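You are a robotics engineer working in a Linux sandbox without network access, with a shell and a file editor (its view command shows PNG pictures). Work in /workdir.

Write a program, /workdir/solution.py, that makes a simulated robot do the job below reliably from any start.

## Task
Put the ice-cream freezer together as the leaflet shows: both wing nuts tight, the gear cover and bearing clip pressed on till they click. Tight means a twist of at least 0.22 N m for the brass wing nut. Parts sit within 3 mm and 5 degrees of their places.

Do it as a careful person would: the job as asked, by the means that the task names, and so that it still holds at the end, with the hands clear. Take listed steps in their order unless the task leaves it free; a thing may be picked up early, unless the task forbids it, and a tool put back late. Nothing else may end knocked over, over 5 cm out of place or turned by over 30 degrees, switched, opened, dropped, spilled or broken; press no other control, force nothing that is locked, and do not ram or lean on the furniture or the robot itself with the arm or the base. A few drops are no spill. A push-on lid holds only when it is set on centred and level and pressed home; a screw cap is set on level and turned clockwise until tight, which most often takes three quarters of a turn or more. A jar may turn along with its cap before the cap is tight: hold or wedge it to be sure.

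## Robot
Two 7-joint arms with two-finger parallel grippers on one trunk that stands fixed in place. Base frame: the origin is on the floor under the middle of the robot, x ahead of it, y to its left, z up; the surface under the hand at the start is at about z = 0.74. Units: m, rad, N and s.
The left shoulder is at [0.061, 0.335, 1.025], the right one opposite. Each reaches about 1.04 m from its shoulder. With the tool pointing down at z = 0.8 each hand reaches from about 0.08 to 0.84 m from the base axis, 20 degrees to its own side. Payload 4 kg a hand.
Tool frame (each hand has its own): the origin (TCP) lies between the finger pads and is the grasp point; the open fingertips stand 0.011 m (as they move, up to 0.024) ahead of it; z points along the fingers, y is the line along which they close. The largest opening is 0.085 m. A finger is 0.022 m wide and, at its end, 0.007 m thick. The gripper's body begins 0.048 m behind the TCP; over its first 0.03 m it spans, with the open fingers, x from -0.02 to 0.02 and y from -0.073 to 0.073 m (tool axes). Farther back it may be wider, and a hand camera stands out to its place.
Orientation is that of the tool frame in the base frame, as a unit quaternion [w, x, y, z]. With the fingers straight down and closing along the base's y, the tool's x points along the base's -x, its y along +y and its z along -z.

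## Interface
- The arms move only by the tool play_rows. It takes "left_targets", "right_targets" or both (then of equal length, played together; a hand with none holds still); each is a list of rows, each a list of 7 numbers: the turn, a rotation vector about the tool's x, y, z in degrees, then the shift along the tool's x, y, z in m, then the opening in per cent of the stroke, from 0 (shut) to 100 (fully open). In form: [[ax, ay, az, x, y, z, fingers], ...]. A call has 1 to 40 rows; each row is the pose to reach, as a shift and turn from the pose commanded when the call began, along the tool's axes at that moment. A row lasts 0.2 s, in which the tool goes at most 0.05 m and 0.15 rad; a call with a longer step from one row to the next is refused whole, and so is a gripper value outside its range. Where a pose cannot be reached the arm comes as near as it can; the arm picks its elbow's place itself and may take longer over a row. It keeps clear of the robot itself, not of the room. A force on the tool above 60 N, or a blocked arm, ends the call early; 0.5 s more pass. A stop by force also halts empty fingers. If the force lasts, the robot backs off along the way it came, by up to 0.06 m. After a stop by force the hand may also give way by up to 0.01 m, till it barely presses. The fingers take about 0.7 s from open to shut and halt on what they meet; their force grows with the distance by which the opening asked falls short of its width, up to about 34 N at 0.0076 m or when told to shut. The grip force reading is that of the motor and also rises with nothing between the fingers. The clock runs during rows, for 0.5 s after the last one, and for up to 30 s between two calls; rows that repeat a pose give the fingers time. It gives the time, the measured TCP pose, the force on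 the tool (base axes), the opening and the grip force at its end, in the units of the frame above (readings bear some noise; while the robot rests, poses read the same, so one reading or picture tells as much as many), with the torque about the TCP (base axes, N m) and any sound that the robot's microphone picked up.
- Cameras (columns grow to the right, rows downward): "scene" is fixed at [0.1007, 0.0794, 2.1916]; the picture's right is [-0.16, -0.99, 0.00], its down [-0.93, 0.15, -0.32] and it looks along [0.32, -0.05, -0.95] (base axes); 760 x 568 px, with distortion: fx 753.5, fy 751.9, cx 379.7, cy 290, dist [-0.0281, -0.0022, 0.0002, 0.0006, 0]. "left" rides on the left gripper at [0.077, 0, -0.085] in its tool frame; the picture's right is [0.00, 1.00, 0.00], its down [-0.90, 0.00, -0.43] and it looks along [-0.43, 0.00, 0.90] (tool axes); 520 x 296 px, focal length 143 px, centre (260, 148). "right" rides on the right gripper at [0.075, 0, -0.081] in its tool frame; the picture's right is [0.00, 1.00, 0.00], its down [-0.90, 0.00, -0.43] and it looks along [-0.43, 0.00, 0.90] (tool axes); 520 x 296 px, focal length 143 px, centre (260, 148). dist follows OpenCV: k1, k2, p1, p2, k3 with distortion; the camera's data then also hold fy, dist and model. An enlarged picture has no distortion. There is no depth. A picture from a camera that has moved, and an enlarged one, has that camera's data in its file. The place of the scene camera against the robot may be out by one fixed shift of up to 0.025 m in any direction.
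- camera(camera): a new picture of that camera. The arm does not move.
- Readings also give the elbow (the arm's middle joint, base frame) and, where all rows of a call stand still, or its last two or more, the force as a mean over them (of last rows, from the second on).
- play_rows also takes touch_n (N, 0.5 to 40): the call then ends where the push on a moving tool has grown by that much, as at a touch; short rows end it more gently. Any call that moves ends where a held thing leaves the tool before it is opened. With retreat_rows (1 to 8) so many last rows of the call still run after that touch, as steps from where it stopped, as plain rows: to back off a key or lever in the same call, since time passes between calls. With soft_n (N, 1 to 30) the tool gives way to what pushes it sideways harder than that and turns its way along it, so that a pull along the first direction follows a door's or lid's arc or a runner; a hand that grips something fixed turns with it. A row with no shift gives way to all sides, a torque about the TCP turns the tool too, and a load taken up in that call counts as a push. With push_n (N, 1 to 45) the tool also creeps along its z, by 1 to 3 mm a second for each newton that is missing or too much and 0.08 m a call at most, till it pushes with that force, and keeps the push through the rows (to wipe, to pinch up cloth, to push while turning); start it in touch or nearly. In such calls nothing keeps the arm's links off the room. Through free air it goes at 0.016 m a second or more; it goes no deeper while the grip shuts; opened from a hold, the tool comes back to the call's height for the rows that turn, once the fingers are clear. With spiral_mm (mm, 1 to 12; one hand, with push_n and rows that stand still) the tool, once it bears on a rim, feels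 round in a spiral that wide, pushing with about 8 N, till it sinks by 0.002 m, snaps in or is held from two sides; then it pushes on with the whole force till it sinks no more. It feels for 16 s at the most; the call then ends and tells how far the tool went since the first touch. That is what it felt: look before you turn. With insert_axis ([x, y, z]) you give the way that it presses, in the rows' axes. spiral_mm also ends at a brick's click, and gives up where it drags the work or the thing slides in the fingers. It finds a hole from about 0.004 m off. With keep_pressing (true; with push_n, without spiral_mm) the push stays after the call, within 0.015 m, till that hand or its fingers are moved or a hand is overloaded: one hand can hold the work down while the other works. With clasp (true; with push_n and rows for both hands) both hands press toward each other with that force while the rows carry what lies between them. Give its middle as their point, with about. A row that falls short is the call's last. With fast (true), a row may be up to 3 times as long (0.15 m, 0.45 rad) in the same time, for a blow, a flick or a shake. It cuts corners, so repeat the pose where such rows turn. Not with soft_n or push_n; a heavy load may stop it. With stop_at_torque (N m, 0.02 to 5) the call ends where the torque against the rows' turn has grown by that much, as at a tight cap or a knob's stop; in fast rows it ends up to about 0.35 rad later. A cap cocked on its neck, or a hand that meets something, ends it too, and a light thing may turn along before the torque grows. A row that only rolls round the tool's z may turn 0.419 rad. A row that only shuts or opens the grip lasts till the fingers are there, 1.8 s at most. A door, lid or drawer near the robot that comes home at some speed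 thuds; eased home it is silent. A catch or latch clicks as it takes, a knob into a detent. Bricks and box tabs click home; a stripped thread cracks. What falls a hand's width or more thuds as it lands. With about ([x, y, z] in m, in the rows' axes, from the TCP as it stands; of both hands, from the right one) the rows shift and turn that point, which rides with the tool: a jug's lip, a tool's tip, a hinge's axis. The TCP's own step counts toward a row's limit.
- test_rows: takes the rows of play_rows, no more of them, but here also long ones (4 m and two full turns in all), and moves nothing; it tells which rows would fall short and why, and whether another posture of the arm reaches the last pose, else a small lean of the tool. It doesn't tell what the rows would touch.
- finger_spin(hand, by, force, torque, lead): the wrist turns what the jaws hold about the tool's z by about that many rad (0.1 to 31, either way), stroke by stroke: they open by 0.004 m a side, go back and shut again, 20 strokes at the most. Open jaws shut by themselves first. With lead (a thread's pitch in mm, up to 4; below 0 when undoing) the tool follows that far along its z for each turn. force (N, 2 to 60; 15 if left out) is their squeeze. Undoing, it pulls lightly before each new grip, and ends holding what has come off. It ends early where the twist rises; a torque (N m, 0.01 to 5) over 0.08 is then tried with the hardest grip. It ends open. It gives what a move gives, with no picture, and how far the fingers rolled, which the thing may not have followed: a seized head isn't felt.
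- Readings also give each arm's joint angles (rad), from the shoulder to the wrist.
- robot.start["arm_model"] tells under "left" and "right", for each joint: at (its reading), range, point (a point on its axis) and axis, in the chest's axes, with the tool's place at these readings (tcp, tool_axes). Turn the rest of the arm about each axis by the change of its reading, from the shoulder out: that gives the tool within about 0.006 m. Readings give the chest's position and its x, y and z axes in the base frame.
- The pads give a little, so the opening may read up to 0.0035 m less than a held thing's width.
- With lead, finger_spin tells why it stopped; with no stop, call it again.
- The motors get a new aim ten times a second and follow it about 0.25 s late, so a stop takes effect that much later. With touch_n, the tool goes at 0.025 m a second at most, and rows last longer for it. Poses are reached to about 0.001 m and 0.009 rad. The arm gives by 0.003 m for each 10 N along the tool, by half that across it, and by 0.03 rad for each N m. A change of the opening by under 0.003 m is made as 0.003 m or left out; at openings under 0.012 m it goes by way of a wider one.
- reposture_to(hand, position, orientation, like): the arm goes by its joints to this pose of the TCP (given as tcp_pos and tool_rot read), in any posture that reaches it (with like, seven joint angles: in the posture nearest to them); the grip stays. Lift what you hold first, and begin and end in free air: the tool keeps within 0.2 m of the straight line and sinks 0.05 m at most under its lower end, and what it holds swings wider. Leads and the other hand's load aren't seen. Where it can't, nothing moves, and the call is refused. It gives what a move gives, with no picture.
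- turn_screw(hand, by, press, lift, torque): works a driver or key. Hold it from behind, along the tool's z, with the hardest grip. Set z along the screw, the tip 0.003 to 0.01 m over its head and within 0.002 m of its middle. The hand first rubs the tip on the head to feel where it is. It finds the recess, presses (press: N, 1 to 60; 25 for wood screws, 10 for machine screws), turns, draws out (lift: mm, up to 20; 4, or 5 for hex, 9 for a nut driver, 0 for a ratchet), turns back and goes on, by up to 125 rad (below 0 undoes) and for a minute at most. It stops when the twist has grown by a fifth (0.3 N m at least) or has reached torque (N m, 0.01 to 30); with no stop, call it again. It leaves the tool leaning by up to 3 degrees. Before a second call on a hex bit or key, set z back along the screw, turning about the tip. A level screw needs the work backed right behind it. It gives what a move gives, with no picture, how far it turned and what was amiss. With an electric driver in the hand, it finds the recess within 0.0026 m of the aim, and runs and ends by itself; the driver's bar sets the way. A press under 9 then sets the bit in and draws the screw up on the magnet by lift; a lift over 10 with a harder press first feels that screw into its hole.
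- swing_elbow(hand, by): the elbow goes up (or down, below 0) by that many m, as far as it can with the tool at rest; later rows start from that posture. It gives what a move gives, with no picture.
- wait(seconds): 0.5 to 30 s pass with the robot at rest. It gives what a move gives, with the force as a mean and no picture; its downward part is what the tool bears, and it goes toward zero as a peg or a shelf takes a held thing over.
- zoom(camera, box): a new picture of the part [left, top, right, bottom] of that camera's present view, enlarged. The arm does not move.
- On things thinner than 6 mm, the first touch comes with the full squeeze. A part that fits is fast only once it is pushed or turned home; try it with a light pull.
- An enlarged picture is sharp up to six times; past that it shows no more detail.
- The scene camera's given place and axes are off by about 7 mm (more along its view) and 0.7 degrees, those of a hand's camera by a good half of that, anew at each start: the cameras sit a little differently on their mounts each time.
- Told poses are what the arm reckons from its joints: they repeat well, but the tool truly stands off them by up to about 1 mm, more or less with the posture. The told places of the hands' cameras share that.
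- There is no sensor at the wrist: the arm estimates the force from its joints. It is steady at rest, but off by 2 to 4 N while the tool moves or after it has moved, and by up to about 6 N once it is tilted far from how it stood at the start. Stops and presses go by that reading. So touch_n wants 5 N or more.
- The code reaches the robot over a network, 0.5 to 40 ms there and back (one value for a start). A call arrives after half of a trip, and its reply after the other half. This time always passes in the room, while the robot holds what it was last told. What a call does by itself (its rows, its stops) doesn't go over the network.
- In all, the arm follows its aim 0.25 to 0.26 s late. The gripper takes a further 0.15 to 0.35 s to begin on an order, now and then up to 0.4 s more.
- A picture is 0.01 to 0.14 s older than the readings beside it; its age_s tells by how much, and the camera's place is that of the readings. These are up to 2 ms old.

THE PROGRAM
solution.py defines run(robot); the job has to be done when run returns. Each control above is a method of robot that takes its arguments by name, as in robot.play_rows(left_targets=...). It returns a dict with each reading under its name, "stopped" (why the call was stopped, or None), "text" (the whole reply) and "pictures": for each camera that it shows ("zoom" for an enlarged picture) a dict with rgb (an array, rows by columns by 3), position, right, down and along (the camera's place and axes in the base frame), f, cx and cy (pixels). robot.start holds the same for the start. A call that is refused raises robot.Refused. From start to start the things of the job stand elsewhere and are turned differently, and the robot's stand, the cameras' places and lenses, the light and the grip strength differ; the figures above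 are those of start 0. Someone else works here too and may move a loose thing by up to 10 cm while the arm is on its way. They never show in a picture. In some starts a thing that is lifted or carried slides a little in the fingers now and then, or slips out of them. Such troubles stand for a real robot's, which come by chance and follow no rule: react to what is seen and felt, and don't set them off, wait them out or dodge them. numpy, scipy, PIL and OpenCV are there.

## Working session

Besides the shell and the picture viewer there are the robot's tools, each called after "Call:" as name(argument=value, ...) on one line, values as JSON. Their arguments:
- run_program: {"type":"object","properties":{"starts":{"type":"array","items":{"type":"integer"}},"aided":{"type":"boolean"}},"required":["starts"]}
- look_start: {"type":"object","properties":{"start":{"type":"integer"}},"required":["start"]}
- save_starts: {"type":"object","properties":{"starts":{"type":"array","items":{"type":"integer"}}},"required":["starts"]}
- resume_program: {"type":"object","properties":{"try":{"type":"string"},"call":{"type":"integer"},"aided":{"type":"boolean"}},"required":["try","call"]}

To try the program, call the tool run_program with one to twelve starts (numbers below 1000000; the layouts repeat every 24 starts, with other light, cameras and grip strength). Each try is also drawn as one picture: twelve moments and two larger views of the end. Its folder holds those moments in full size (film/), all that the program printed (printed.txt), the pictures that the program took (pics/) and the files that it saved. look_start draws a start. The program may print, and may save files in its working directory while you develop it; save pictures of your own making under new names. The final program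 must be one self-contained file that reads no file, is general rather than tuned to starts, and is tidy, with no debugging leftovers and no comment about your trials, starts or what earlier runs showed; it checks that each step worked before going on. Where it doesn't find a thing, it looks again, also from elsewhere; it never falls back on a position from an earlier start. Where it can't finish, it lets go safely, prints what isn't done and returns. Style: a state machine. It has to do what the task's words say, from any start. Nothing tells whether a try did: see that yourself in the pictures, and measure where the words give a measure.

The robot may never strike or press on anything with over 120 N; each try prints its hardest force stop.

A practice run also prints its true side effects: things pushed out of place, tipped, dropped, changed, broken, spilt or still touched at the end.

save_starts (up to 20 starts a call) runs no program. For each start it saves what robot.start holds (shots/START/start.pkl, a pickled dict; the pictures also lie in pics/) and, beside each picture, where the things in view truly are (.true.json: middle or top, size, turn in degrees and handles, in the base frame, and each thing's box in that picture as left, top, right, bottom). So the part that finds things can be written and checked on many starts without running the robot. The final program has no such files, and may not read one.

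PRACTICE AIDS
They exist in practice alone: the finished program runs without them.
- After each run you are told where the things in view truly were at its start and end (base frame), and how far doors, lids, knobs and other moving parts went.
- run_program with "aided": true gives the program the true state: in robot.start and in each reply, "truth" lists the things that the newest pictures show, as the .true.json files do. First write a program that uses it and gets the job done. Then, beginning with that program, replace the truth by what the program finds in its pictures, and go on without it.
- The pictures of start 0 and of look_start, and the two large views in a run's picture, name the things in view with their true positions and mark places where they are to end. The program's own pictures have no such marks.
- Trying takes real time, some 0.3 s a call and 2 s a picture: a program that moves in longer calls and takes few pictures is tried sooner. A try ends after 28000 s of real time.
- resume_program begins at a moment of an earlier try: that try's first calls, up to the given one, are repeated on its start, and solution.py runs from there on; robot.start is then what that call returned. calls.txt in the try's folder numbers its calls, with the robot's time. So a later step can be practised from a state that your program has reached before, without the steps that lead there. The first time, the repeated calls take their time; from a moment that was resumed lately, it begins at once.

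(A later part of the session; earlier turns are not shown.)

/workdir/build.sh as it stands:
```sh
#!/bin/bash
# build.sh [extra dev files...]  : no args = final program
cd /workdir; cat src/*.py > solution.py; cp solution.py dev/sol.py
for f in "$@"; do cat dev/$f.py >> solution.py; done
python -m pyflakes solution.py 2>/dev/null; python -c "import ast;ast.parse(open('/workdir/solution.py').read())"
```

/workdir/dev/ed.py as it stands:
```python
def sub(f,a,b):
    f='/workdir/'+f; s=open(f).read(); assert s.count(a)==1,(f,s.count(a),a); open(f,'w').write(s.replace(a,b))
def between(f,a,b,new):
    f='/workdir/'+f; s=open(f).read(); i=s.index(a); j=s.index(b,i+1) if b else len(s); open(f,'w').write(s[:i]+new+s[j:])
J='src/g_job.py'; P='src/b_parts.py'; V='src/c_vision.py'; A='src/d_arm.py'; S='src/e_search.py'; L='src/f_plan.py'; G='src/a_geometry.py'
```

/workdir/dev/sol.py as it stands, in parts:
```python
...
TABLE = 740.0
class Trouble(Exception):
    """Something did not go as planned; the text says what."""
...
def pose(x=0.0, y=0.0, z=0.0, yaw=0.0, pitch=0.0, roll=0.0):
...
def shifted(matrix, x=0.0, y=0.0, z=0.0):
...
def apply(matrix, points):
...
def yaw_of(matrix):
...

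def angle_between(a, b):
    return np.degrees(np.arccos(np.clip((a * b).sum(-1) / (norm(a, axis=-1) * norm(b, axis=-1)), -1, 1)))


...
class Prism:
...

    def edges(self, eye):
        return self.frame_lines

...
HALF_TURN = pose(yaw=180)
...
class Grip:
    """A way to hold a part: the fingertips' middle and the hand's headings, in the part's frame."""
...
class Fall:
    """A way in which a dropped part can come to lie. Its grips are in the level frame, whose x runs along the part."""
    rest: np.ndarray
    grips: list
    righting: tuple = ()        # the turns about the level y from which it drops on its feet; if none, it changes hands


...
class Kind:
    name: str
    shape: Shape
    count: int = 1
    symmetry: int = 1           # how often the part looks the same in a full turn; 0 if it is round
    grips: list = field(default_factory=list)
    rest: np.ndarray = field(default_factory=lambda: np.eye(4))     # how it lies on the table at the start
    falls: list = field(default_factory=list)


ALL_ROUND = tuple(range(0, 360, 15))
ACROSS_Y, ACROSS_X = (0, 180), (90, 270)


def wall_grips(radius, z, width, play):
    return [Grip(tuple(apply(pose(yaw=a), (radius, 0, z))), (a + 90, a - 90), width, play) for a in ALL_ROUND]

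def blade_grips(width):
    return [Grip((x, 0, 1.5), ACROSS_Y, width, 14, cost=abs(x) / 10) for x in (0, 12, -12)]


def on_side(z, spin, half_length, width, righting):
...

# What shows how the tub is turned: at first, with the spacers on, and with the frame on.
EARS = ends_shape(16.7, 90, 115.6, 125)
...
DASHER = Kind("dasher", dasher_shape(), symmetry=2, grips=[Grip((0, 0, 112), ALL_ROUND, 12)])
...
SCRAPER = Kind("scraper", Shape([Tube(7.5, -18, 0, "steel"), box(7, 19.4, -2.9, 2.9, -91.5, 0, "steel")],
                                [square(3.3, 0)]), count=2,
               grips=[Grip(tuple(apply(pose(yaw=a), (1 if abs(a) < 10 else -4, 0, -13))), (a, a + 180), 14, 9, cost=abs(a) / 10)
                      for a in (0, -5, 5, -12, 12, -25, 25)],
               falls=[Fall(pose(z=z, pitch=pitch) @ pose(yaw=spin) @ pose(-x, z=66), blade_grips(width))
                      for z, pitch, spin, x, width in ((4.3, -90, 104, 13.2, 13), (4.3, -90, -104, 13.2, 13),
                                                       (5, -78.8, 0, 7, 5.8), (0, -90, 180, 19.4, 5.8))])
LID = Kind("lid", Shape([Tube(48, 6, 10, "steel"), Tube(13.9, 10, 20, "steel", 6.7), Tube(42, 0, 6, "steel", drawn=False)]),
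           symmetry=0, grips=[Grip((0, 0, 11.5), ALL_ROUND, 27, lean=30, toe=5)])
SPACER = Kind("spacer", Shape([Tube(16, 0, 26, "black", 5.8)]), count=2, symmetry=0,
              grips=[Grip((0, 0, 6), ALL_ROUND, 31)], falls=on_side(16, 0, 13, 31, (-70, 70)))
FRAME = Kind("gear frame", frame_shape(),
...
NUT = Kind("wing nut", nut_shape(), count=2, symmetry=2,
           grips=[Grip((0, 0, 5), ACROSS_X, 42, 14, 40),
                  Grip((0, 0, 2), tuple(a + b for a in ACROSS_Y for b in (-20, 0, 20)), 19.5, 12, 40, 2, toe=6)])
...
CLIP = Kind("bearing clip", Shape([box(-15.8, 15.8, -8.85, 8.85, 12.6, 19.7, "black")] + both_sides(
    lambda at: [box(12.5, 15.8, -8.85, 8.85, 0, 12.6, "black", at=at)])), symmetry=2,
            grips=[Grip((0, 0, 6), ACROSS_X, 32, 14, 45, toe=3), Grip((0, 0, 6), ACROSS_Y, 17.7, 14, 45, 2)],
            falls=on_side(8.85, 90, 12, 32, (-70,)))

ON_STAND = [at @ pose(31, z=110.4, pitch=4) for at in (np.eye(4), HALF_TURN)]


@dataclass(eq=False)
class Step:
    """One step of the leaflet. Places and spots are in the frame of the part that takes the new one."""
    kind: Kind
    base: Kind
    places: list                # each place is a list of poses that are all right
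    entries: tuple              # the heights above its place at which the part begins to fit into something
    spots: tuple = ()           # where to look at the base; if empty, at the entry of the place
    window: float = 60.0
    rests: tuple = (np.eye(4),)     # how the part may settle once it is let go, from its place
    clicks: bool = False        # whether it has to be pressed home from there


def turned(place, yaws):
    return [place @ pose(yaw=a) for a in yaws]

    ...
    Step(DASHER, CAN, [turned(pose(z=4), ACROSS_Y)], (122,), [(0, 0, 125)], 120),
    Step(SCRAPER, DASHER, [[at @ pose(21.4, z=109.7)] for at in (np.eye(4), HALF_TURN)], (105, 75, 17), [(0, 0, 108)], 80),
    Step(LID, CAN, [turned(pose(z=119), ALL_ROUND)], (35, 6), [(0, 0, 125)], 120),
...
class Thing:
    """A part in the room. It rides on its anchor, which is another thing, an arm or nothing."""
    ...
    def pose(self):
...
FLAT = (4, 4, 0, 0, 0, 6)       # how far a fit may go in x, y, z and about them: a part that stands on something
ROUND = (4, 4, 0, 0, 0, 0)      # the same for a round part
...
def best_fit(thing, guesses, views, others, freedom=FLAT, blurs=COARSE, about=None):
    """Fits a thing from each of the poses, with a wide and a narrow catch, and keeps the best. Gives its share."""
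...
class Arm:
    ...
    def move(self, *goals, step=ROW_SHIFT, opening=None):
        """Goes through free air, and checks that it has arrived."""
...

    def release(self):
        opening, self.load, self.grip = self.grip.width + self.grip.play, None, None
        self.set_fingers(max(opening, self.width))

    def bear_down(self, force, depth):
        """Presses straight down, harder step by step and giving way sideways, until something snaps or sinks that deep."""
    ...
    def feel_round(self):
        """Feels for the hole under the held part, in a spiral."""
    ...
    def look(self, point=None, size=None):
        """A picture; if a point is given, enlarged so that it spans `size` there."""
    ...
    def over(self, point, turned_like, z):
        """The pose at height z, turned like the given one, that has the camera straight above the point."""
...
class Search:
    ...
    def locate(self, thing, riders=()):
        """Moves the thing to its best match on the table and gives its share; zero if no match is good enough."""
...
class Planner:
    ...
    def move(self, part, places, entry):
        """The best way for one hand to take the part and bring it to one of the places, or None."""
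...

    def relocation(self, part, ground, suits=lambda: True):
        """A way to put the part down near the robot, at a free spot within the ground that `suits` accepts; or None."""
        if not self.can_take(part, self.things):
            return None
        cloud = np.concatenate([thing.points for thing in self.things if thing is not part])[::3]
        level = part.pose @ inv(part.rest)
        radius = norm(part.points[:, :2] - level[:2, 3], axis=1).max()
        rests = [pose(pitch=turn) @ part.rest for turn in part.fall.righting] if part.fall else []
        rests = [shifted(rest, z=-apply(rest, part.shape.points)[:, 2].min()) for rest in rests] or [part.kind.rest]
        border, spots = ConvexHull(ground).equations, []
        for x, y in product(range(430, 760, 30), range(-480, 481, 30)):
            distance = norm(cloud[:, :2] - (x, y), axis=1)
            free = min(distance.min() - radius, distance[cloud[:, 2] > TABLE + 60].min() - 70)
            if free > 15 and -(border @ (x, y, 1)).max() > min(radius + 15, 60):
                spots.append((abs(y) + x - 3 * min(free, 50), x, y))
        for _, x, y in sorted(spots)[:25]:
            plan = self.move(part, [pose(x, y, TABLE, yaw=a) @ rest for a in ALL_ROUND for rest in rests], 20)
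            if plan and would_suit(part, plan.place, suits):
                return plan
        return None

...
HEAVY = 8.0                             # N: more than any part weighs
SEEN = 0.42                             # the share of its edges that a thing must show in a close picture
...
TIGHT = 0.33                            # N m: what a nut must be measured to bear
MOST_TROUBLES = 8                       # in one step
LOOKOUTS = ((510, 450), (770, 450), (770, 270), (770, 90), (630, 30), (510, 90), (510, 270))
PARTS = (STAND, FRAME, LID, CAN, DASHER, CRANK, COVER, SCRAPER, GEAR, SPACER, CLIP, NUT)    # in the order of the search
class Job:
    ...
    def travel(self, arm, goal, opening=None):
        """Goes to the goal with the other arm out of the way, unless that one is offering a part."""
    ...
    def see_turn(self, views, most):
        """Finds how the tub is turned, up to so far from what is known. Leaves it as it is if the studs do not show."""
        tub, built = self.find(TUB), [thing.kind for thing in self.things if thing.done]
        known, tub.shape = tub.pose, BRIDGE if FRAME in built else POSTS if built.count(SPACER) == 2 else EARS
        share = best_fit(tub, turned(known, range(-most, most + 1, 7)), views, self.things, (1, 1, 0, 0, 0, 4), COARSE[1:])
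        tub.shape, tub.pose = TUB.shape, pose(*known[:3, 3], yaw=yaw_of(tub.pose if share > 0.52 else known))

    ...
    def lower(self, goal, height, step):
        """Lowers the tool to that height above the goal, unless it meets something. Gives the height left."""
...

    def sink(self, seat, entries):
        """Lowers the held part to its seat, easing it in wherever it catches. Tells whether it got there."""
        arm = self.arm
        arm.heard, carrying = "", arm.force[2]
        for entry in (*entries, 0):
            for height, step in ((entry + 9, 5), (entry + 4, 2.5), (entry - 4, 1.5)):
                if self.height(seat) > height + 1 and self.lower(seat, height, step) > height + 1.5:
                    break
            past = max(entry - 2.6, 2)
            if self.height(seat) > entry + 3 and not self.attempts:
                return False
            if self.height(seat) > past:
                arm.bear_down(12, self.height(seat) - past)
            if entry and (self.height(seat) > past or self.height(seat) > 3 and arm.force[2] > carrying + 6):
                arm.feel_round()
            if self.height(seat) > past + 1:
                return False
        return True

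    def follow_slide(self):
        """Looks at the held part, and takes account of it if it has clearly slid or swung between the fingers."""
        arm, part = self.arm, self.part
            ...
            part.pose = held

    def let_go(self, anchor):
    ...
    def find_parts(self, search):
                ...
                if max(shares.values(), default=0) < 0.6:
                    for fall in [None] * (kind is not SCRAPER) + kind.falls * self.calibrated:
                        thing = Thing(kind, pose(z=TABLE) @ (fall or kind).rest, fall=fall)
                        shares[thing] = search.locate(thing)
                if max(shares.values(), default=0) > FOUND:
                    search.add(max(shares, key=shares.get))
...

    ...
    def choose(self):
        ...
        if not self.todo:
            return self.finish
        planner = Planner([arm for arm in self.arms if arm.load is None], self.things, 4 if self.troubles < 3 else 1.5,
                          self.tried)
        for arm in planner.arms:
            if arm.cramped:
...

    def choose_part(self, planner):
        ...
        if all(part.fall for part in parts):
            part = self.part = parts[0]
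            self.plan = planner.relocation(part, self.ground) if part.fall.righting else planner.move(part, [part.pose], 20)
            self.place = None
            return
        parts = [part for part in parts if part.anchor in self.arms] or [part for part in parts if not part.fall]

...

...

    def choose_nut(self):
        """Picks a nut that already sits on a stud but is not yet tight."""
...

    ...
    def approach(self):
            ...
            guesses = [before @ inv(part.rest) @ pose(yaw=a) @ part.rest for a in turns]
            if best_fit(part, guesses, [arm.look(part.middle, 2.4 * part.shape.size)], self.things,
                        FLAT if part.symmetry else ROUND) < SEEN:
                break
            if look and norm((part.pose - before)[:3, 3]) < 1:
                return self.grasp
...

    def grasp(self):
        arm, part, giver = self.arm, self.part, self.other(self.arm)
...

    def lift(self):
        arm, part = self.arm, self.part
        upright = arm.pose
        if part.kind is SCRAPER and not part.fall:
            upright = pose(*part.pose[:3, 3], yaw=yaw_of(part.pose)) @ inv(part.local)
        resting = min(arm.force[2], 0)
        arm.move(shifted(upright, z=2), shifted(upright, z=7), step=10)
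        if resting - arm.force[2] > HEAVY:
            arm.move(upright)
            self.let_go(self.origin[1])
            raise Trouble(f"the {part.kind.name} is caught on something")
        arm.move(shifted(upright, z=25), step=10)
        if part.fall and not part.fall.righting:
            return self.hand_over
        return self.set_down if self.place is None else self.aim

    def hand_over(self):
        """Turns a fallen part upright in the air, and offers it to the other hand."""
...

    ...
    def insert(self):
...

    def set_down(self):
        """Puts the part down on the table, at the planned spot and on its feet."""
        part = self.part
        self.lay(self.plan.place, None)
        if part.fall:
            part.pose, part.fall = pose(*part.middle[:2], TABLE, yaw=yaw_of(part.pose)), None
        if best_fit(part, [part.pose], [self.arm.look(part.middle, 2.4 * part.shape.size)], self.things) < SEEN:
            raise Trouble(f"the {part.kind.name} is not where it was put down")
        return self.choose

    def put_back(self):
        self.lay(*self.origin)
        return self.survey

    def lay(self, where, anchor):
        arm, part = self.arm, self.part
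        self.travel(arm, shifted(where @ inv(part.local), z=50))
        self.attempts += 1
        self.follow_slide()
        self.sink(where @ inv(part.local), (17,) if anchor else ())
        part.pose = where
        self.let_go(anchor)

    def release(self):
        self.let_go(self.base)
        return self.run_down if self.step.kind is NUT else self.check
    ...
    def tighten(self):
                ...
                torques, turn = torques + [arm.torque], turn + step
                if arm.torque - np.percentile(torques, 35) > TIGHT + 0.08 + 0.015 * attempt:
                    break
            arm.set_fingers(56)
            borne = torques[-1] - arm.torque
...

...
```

View /workdir/pics/m.png

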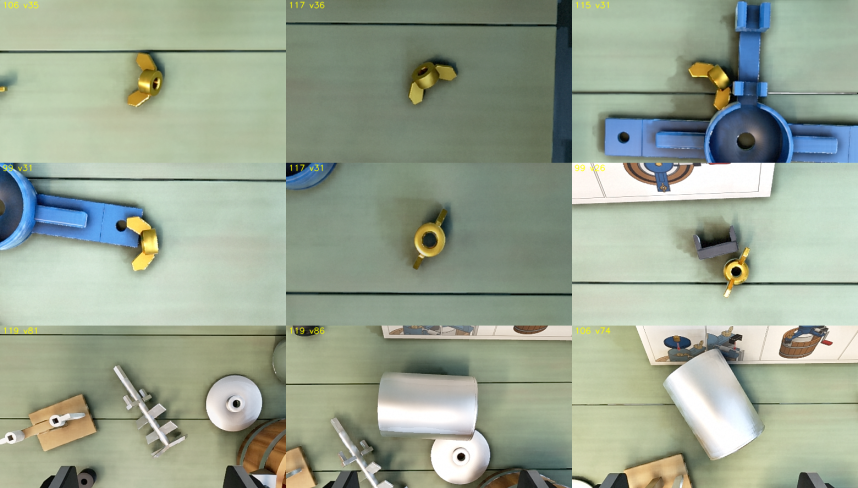

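```bash
cd /workdir && python3 - <<'E'
import sys; sys.path.insert(0,'dev')
from ed import *
sub(G,'''def angle_between(a, b):''','''def upright(matrix):
    return pose(*matrix[:3, 3], yaw=yaw_of(matrix))


def angle_between(a, b):''')
sub(G,'''    def edges(self, eye):
        """The edges that the shape itself''','''    def resting(self, where):
        """The pose, raised or lowered so that the shape just touches the level z = 0."""
        return shifted(where, z=-apply(where, self.points)[:, 2].min())

    def edges(self, eye):
        """The edges that the shape itself''')
sub(P,'''    righting: tuple = ()        # the turns about the level y from which it drops on its feet; if none, it changes hands''',
'''    righting: tuple = ()        # the turns about the level y that bring it to its feet, or nearer; if none, it changes hands''')
between(P,'def blade_grips(width):','# What shows how the tub','')
sub(P,'''               grips=[Grip(tuple(apply(pose(yaw=a), (1 if abs(a) < 10 else -4, 0, -13))), (a, a + 180), 14, 9, cost=abs(a) / 10)
                      for a in (0, -5, 5, -12, 12, -25, 25)],
               falls=[Fall(pose(z=z, pitch=pitch) @ pose(yaw=spin) @ pose(-x, z=66), blade_grips(width))
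                      for z, pitch, spin, x, width in ((4.3, -90, 104, 13.2, 13), (4.3, -90, -104, 13.2, 13),
                                                       (5, -78.8, 0, 7, 5.8), (0, -90, 180, 19.4, 5.8))])
''','''               grips=[Grip(tuple(apply(pose(yaw=a), (1 if abs(a) < 10 else -4, 0, -13))), (a, a + 180), 14, 9, cost=abs(a) / 10)
                      for a in (0, -5, 5, -12, 12, -25, 25)])
''')
sub(P,'''              grips=[Grip((0, 0, 6), ALL_ROUND, 31)], falls=on_side(16, 0, 13, 31, (-70, 70)))''','''              grips=[Grip((0, 0, 6), ALL_ROUND, 31)])''')
sub(P,'''Grip((0, 0, 6), ACROSS_Y, 17.7, 14, 45, 2)],
            falls=on_side(8.85, 90, 12, 32, (-70,)))
''','''Grip((0, 0, 6), ACROSS_Y, 17.7, 14, 45, 2)])
''')
sub(P,'''ON_STAND = [at @ pose(31, z=110.4, pitch=4) for at in (np.eye(4), HALF_TURN)]
''','''ON_STAND = [at @ pose(31, z=110.4, pitch=4) for at in (np.eye(4), HALF_TURN)]


def tipped(kind, pitch, spin, pinch, width, righting, tips=1.5, toe=0.0):
    """A part turned about its axis and tipped over. It is taken beside the point of its axis at the height `pinch`."""
    rest = kind.shape.resting(pose(pitch=pitch) @ pose(z=-pinch, yaw=spin))
    return Fall(rest, [Grip((0, 0, tips), ACROSS_Y, width, 14, 45, toe=toe)], righting)


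DASHER.falls = [tipped(DASHER, 96, spin, 124, 12, (-80,), 5) for spin in (45, -45)]
SCRAPER.falls = [Fall(pose(z=z, pitch=pitch) @ pose(yaw=spin) @ pose(-x, z=66),
                      [Grip((along, 0, 1.5), ACROSS_Y, width, 14, cost=abs(along) / 10) for along in (0, 12, -12)])
                 for z, pitch, spin, x, width in ((4.3, -90, 104, 13.2, 13), (4.3, -90, -104, 13.2, 13),
                                                  (5, -78.8, 0, 7, 5.8), (0, -90, 180, 19.4, 5.8))]
SPACER.falls = [tipped(SPACER, 90, 0, 13, 31, (-70, 70), 4)]
NUT.falls = [tipped(NUT, pitch, 90, 16, 42, righting, toe=7) for pitch, righting in ((90, (-70,)), (121, (-85,)), (180, (-60, 60)))]
CLIP.falls = [tipped(CLIP, 90, 90, 11, 32, (-70,)), tipped(CLIP, 90, 0, 16, 17.7, (-70,), 6), tipped(CLIP, 180, 90, 11, 32, (-70, 70))]
''')
sub(P,'''    clicks: bool = False        # whether it has to be pressed home from there
''','''    clicks: bool = False        # whether it has to be pressed home from there
    asides: dict = field(default_factory=dict)      # how far the part keeps aside at an entry, along its own x
''')
sub(P,'''(105, 75, 17), [(0, 0, 108)], 80),''','''(105, 75, 17), [(0, 0, 108)], 80,
         asides={105: -4, 75: 2.5}),        # the blade keeps in from the cylinder's rim, and out from the crossbar''')
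sub(P,'''    falls: list = field(default_factory=list)

''','''    falls: list = field(default_factory=list)

    @property
    def lies(self):
        """The ways in which it can lie on the table; None stands for the way in which it lies at the start."""
        return self.falls if self is SCRAPER else [None, *self.falls]

''')
# planner
sub(L,'''    def relocation(self, part, ground, suits=lambda: True):
        """A way to put the part down near the robot, at a free spot within the ground that `suits` accepts; or None."""''',
'''    def relocation(self, part, ground, suits=lambda: True, turns=(0,)):
        """A way to put the part down near the robot, tipped by one of the turns, at a free spot that `suits` accepts."""''')
sub(L,'''        rests = [pose(pitch=turn) @ part.rest for turn in part.fall.righting] if part.fall else []
        rests = [shifted(rest, z=-apply(rest, part.shape.points)[:, 2].min()) for rest in rests] or [part.kind.rest]
''','''        rests = [part.shape.resting(pose(pitch=turn) @ (part.fall or part.kind).rest) for turn in turns]
''')
# job
sub(J,'''MOST_TROUBLES = 8                       # in one step
''','''MOST_TROUBLES, MOST_GRASPS = 8, 16      # in one step
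''')
between(J,'    def sink(self, seat, entries):','    def follow_slide','''    def sink(self, seat, entries):
        """Lowers the held part to its seat, easing it in wherever it catches. Tells whether it got there."""
        arm, held = self.arm, self.part.local
        arm.heard, carrying, near_enough = "", arm.force[2], min([8, *np.divide(entries, 2)])
        for entry in (*entries, 0):
            goal = seat @ held @ pose(self.step.asides.get(entry, 0)) @ inv(held)
            for height, step in ((entry + 9, 5), (entry + 4, 2.5), (entry - 4, 1.5)):
                if self.height(goal) > height + 1 and self.lower(goal, height, step) > height + 1.5:
                    break
            past = max(entry - 2.6, 2)
            if self.height(seat) > max(entry + 3, near_enough) and not self.attempts:
                return False
            if self.height(seat) > past:
                arm.bear_down(12, self.height(seat) - past)
            if entry and (self.height(seat) > past or self.height(seat) > 3 and arm.force[2] > carrying + 6):
                arm.feel_round()
            if self.height(seat) > max(past + 1, near_enough):
                return False
        return True

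''')
sub(J,'''                    for fall in [None] * (kind is not SCRAPER) + kind.falls * self.calibrated:
                        thing = Thing(kind, pose(z=TABLE) @ (fall or kind).rest, fall=fall)
                        shares[thing] = search.locate(thing)
''','''                    for fall in kind.lies:
                        if fall is None or self.surveys > 1:
                            thing = Thing(kind, pose(z=TABLE) @ (fall or kind).rest, fall=fall)
                            shares[thing] = search.locate(thing)
''')
sub(J,'''            return self.finish
        planner''','''            return self.finish
        if len(self.tried) >= MOST_GRASPS:
            return self.give_up
        planner''')
sub(J,'''            part = self.part = parts[0]
            self.plan = planner.relocation(part, self.ground) if part.fall.righting else planner.move(part, [part.pose], 20)
            self.place = None
            return
''','''            return self.choose_fallen(planner, parts[0])
''')
sub(J,'''    def choose_nut(self):''','''    def choose_fallen(self, planner, part):
        """Picks a fallen part, to hand it over or stand it up; or to move it first, if it lies too awkwardly for that."""
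        self.part, self.place = part, None
        if part.fall.righting:
            self.plan = (planner.relocation(part, self.ground, turns=part.fall.righting)
                         or planner.relocation(part, self.ground))
        else:
            self.plan = planner.move(part, [part.pose], 20)

    def choose_nut(self):''')
sub(J,'''            if best_fit(part, guesses, [arm.look(part.middle, 2.4 * part.shape.size)], self.things,
                        FLAT if part.symmetry else ROUND) < SEEN:
                break
''','''            views = [arm.look(part.middle, 2.4 * part.shape.size)]
            share = best_fit(part, guesses, views, self.things, FLAT if part.symmetry else ROUND)
            if look == 0 and self.surveys > 1 and part.anchor is None and self.lies_otherwise(views, share):
                return self.choose
            if share < SEEN:
                break
''')
sub(J,'''    def grasp(self):''','''    def lies_otherwise(self, views, share):
        """Tries the other ways in which the part may have come to lie, and takes one that fits clearly better."""
        part, known, best = self.part, self.part.fall, max(share + 0.05, 0.6)
        middle, others = part.middle, [thing for thing in self.things if thing is not part]
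        for fall in set(part.kind.lies) - {known}:
            guess = Thing(part.kind, (fall or part.kind).rest, fall=fall)
            centred = shifted(guess.pose, *-guess.middle[:2])
            guesses = [pose(*middle[:2], TABLE, yaw=a) @ centred for a in range(0, 360, 20)]
            if (seen := best_fit(guess, guesses, views, others)) > best:
                best, part.pose, part.fall = seen, guess.pose, fall
        return part.fall is not known

    def grasp(self):''')
between(J,'    def lift(self):','    def hand_over','''    def lift(self):
        arm, part = self.arm, self.part
        start = upright(part.pose) @ inv(part.local) if part.kind is SCRAPER and not part.fall else arm.pose
        resting = min(arm.force[2], 0)
        arm.move(shifted(start, z=2), shifted(start, z=7), step=10)
        if resting - arm.force[2] > HEAVY:
            arm.move(start)
            self.let_go(self.origin[1])
            raise Trouble(f"the {part.kind.name} is caught on something")
        arm.move(shifted(start, z=25), step=10)
        if part.fall and not part.fall.righting:
            return self.hand_over
        return self.set_down if self.place is None else self.aim

''')
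between(J,'    def set_down(self):','    def release(self):','''    def set_down(self):
        """Puts the part down at the planned spot on the table. A fallen one topples from there, and is looked for anew."""
        part = self.part
        self.lay(self.plan.place, None)
        if part.fall:
            return self.survey
        if best_fit(part, [part.pose], [self.arm.look(part.middle, 2.4 * part.shape.size)], self.things) < SEEN:
            raise Trouble(f"the {part.kind.name} is not where it was put down")
        return self.choose

    def put_back(self):
        where, anchor = self.origin
        self.lay(upright(where) if anchor else where, anchor)
        return self.survey

    def lay(self, where, anchor):
        arm, part, entries = self.arm, self.part, self.step.entries if anchor else ()
        self.travel(arm, shifted(where @ inv(part.local), z=max(entries, default=20) + 25))
        self.attempts += 1
        self.follow_slide()
        self.sink(where @ inv(part.local), entries)
        part.pose = where
        self.let_go(anchor)

''')
sub(J,'''                if arm.torque - np.percentile(torques, 35) > TIGHT + 0.08 + 0.015 * attempt:
                    break
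''','''                slipped = norm((arm.pose - nut.pose)[:2, 3]) > 4
                if slipped or arm.torque - np.percentile(torques, 35) > TIGHT + 0.08 + 0.015 * attempt:
                    break
''')
sub(J,'''pose(*known[:3, 3], yaw=yaw_of(tub.pose if share > 0.52 else known))''','''pose(*known[:3, 3], yaw=yaw_of(tub.pose if share > 0.52 else known))''')
E
./build.sh; awk 'length>125{print FILENAME": "FNR": "length}' src/*.py; cat dev/shares.py | head -20; python3 dev/shares.py 023 | head -40
```

```text
src/b_parts.py: 121: 128
src/b_parts.py: 157: 132
src/b_parts.py: 158: 135
src/b_parts.py: 255: 127
src/g_job.py: 108: 127
"""shares.py RUNS : shares of fits by state and kind, split by whether they agree with the truth"""
import sys,re,glob,numpy as np,collections
R=collections.defaultdict(list)
for r in sys.argv[1:]:
  for d in sorted(glob.glob(f'/workdir/runs/{r}_start*')):
    st='';rows=[]
    for l in open(d+'/log.txt'):
        m=re.match(r'\[\s*(\d+)\s+([\d.]+)\]\s*(.*)',l)
        if not m: continue
        t=m[3]
        if t.startswith('=='): st=t.split()[1]; step=' '.join(t.split()[2:]); k=0; continue
        f=re.match(r'FIT#(\d+) (.*?) \[(.*?)\] share (\S+)',t)
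        if f and st in('aim','check','approach','run_down','tighten','set_down','slide_tub'):
            k+=1
            if st=='check' and k in(2,3): continue
            key=(st,step if st in('aim','check') else '',f[2],k if st in('aim','check') else 0)
            R[key].append((float(f[4]),d.split('start')[-1]+'#'+f[1]))
for k in sorted(R):
    v=sorted(R[k]); print(k,len(v),'med %.2f'%np.median([x[0] for x in v]),' '.join(f'{a:.2f}:{b}' for a,b in v[:4]))
('aim', 'bearing clip', 'gear frame', 3) 17 med 0.84 0.71:118#341 0.75:107#219 0.76:119#231 0.80:97#266
('aim', 'bearing clip', 'gear frame', 4) 1 med 0.79 0.79:116#251
('aim', 'bearing clip', 'tub', 1) 18 med 0.76 0.59:116#248 0.67:107#217 0.73:117#263 0.73:118#269
('aim', 'bearing clip', 'tub', 2) 18 med 0.74 0.59:116#249 0.59:119#230 0.66:107#218 0.69:118#340
('aim', 'bearing clip', 'tub', 3) 1 med 0.61 0.61:116#250
('aim', 'crank', 'gear frame', 3) 12 med 0.69 0.54:107#193 0.55:119#205 0.60:108#208 0.60:117#239
('aim', 'crank', 'tub', 1) 12 med 0.74 0.66:107#191 0.71:108#206 0.73:115#232 0.73:119#203
('aim', 'crank', 'tub', 2) 12 med 0.74 0.62:119#204 0.65:107#192 0.68:106#197 0.71:97#234
('aim', 'cream cylinder', 'tub', 1) 12 med 0.70 0.64:116#48 0.65:108#27 0.69:99#22 0.70:107#22
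('aim', 'cream cylinder', 'tub', 2) 12 med 0.69 0.58:108#28 0.60:112#27 0.62:116#49 0.62:97#41
('aim', 'cream cylinder', 'tub', 3) 12 med 0.73 0.67:116#50 0.68:108#29 0.68:97#42 0.71:107#24
('aim', 'crown gear', 'dasher', 3) 12 med 0.85 0.78:116#211 0.81:115#221 0.82:107#180 0.83:119#192
('aim', 'crown gear', 'tub', 1) 12 med 0.70 0.65:119#190 0.67:116#209 0.70:112#177 0.70:115#219
('aim', 'crown gear', 'tub', 2) 12 med 0.74 0.59:116#210 0.66:115#220 0.69:119#191 0.70:107#179
('aim', 'dasher', 'cream cylinder', 3) 12 med 0.83 0.70:108#42 0.77:107#37 0.80:112#41 0.82:97#55
('aim', 'dasher', 'cream cylinder', 4) 1 med 0.67 0.67:116#64
('aim', 'dasher', 'tub', 1) 13 med 0.71 0.55:116#61 0.62:108#40 0.65:112#39 0.67:97#53
('aim', 'dasher', 'tub', 2) 13 med 0.69 0.55:116#62 0.56:112#40 0.57:108#41 0.63:97#54
('aim', 'dasher', 'tub', 3) 1 med 0.67 0.67:116#63
('aim', 'gear cover', 'gear frame', 3) 12 med 0.77 0.69:114#211 0.73:119#218 0.75:107#206 0.76:97#248
('aim', 'gear cover', 'tub', 1) 12 med 0.74 0.71:114#209 0.72:107#204 0.73:115#245 0.73:117#250
('aim', 'gear cover', 'tub', 2) 12 med 0.73 0.66:107#205 0.70:114#210 0.71:119#217 0.71:97#247
('aim', 'gear frame', 'tub', 1) 12 med 0.69 0.64:107#119 0.66:117#166 0.68:114#125 0.68:115#161
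('aim', 'gear frame', 'tub', 2) 12 med 0.70 0.63:107#120 0.65:117#167 0.67:108#135 0.68:118#143
('aim', 'gear frame', 'tub', 3) 12 med 0.74 0.64:107#121 0.68:114#127 0.70:112#119 0.72:106#115
('aim', 'lid', 'cream cylinder', 3) 12 med 0.82 0.60:116#108 0.71:108#81 0.77:107#76 0.77:112#80
('aim', 'lid', 'tub', 1) 12 med 0.69 0.62:118#103 0.63:108#79 0.64:97#122 0.66:115#122
('aim', 'lid', 'tub', 2) 12 med 0.70 0.59:108#80 0.60:97#123 0.67:116#107 0.68:99#75
('aim', 'scraper', 'dasher', 3) 32 med 0.78 0.64:97#68 0.69:108#68 0.69:97#73 0.69:97#91
('aim', 'scraper', 'tub', 1) 32 med 0.71 0.64:97#89 0.65:108#66 0.66:97#71 0.67:112#52
('aim', 'scraper', 'tub', 2) 32 med 0.69 0.56:97#90 0.60:107#49 0.60:97#72 0.61:112#53
('aim', 'spacer', 'tub', 1) 24 med 0.71 0.64:108#121 0.64:97#135 0.65:108#108 0.65:118#116
('aim', 'spacer', 'tub', 2) 24 med 0.70 0.59:97#136 0.60:108#122 0.62:118#117 0.63:108#109
('aim', 'spacer', 'tub', 3) 24 med 0.76 0.68:108#110 0.70:107#102 0.70:108#123 0.72:116#121
('aim', 'wing nut', 'tub', 1) 24 med 0.73 0.60:118#178 0.67:108#170 0.67:117#202 0.67:97#174
('aim', 'wing nut', 'tub', 2) 24 med 0.70 0.61:107#156 0.62:107#133 0.62:112#132 0.63:119#145
('aim', 'wing nut', 'tub', 3) 24 med 0.77 0.72:107#157 0.73:107#134 0.73:112#133 0.73:119#146
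('approach', '', 'bearing clip', 0) 46 med 0.76 0.51:118#248 0.53:118#267 0.54:118#249 0.54:118#336
('approach', '', 'crank', 0) 25 med 0.62 0.46:108#203 0.51:108#204 0.52:118#212 0.53:107#188
('approach', '', 'cream cylinder', 0) 26 med 0.70 0.18:117#19 0.26:116#23 0.59:108#25 0.61:108#24
```

```bash
cd /workdir; wc -l src/*.py; cat build.sh
```

```text
  231 src/a_geometry.py
  274 src/b_parts.py
  150 src/c_vision.py
  234 src/d_arm.py
  124 src/e_search.py
  169 src/f_plan.py
  669 src/g_job.py
 1851 total
#!/bin/bash
# build.sh [extra dev files...]  : no args = final program
cd /workdir; cat src/*.py > solution.py; cp solution.py dev/sol.py
for f in "$@"; do cat dev/$f.py >> solution.py; done
python -m pyflakes solution.py 2>/dev/null; python -c "import ast;ast.parse(open('/workdir/solution.py').read())"
```

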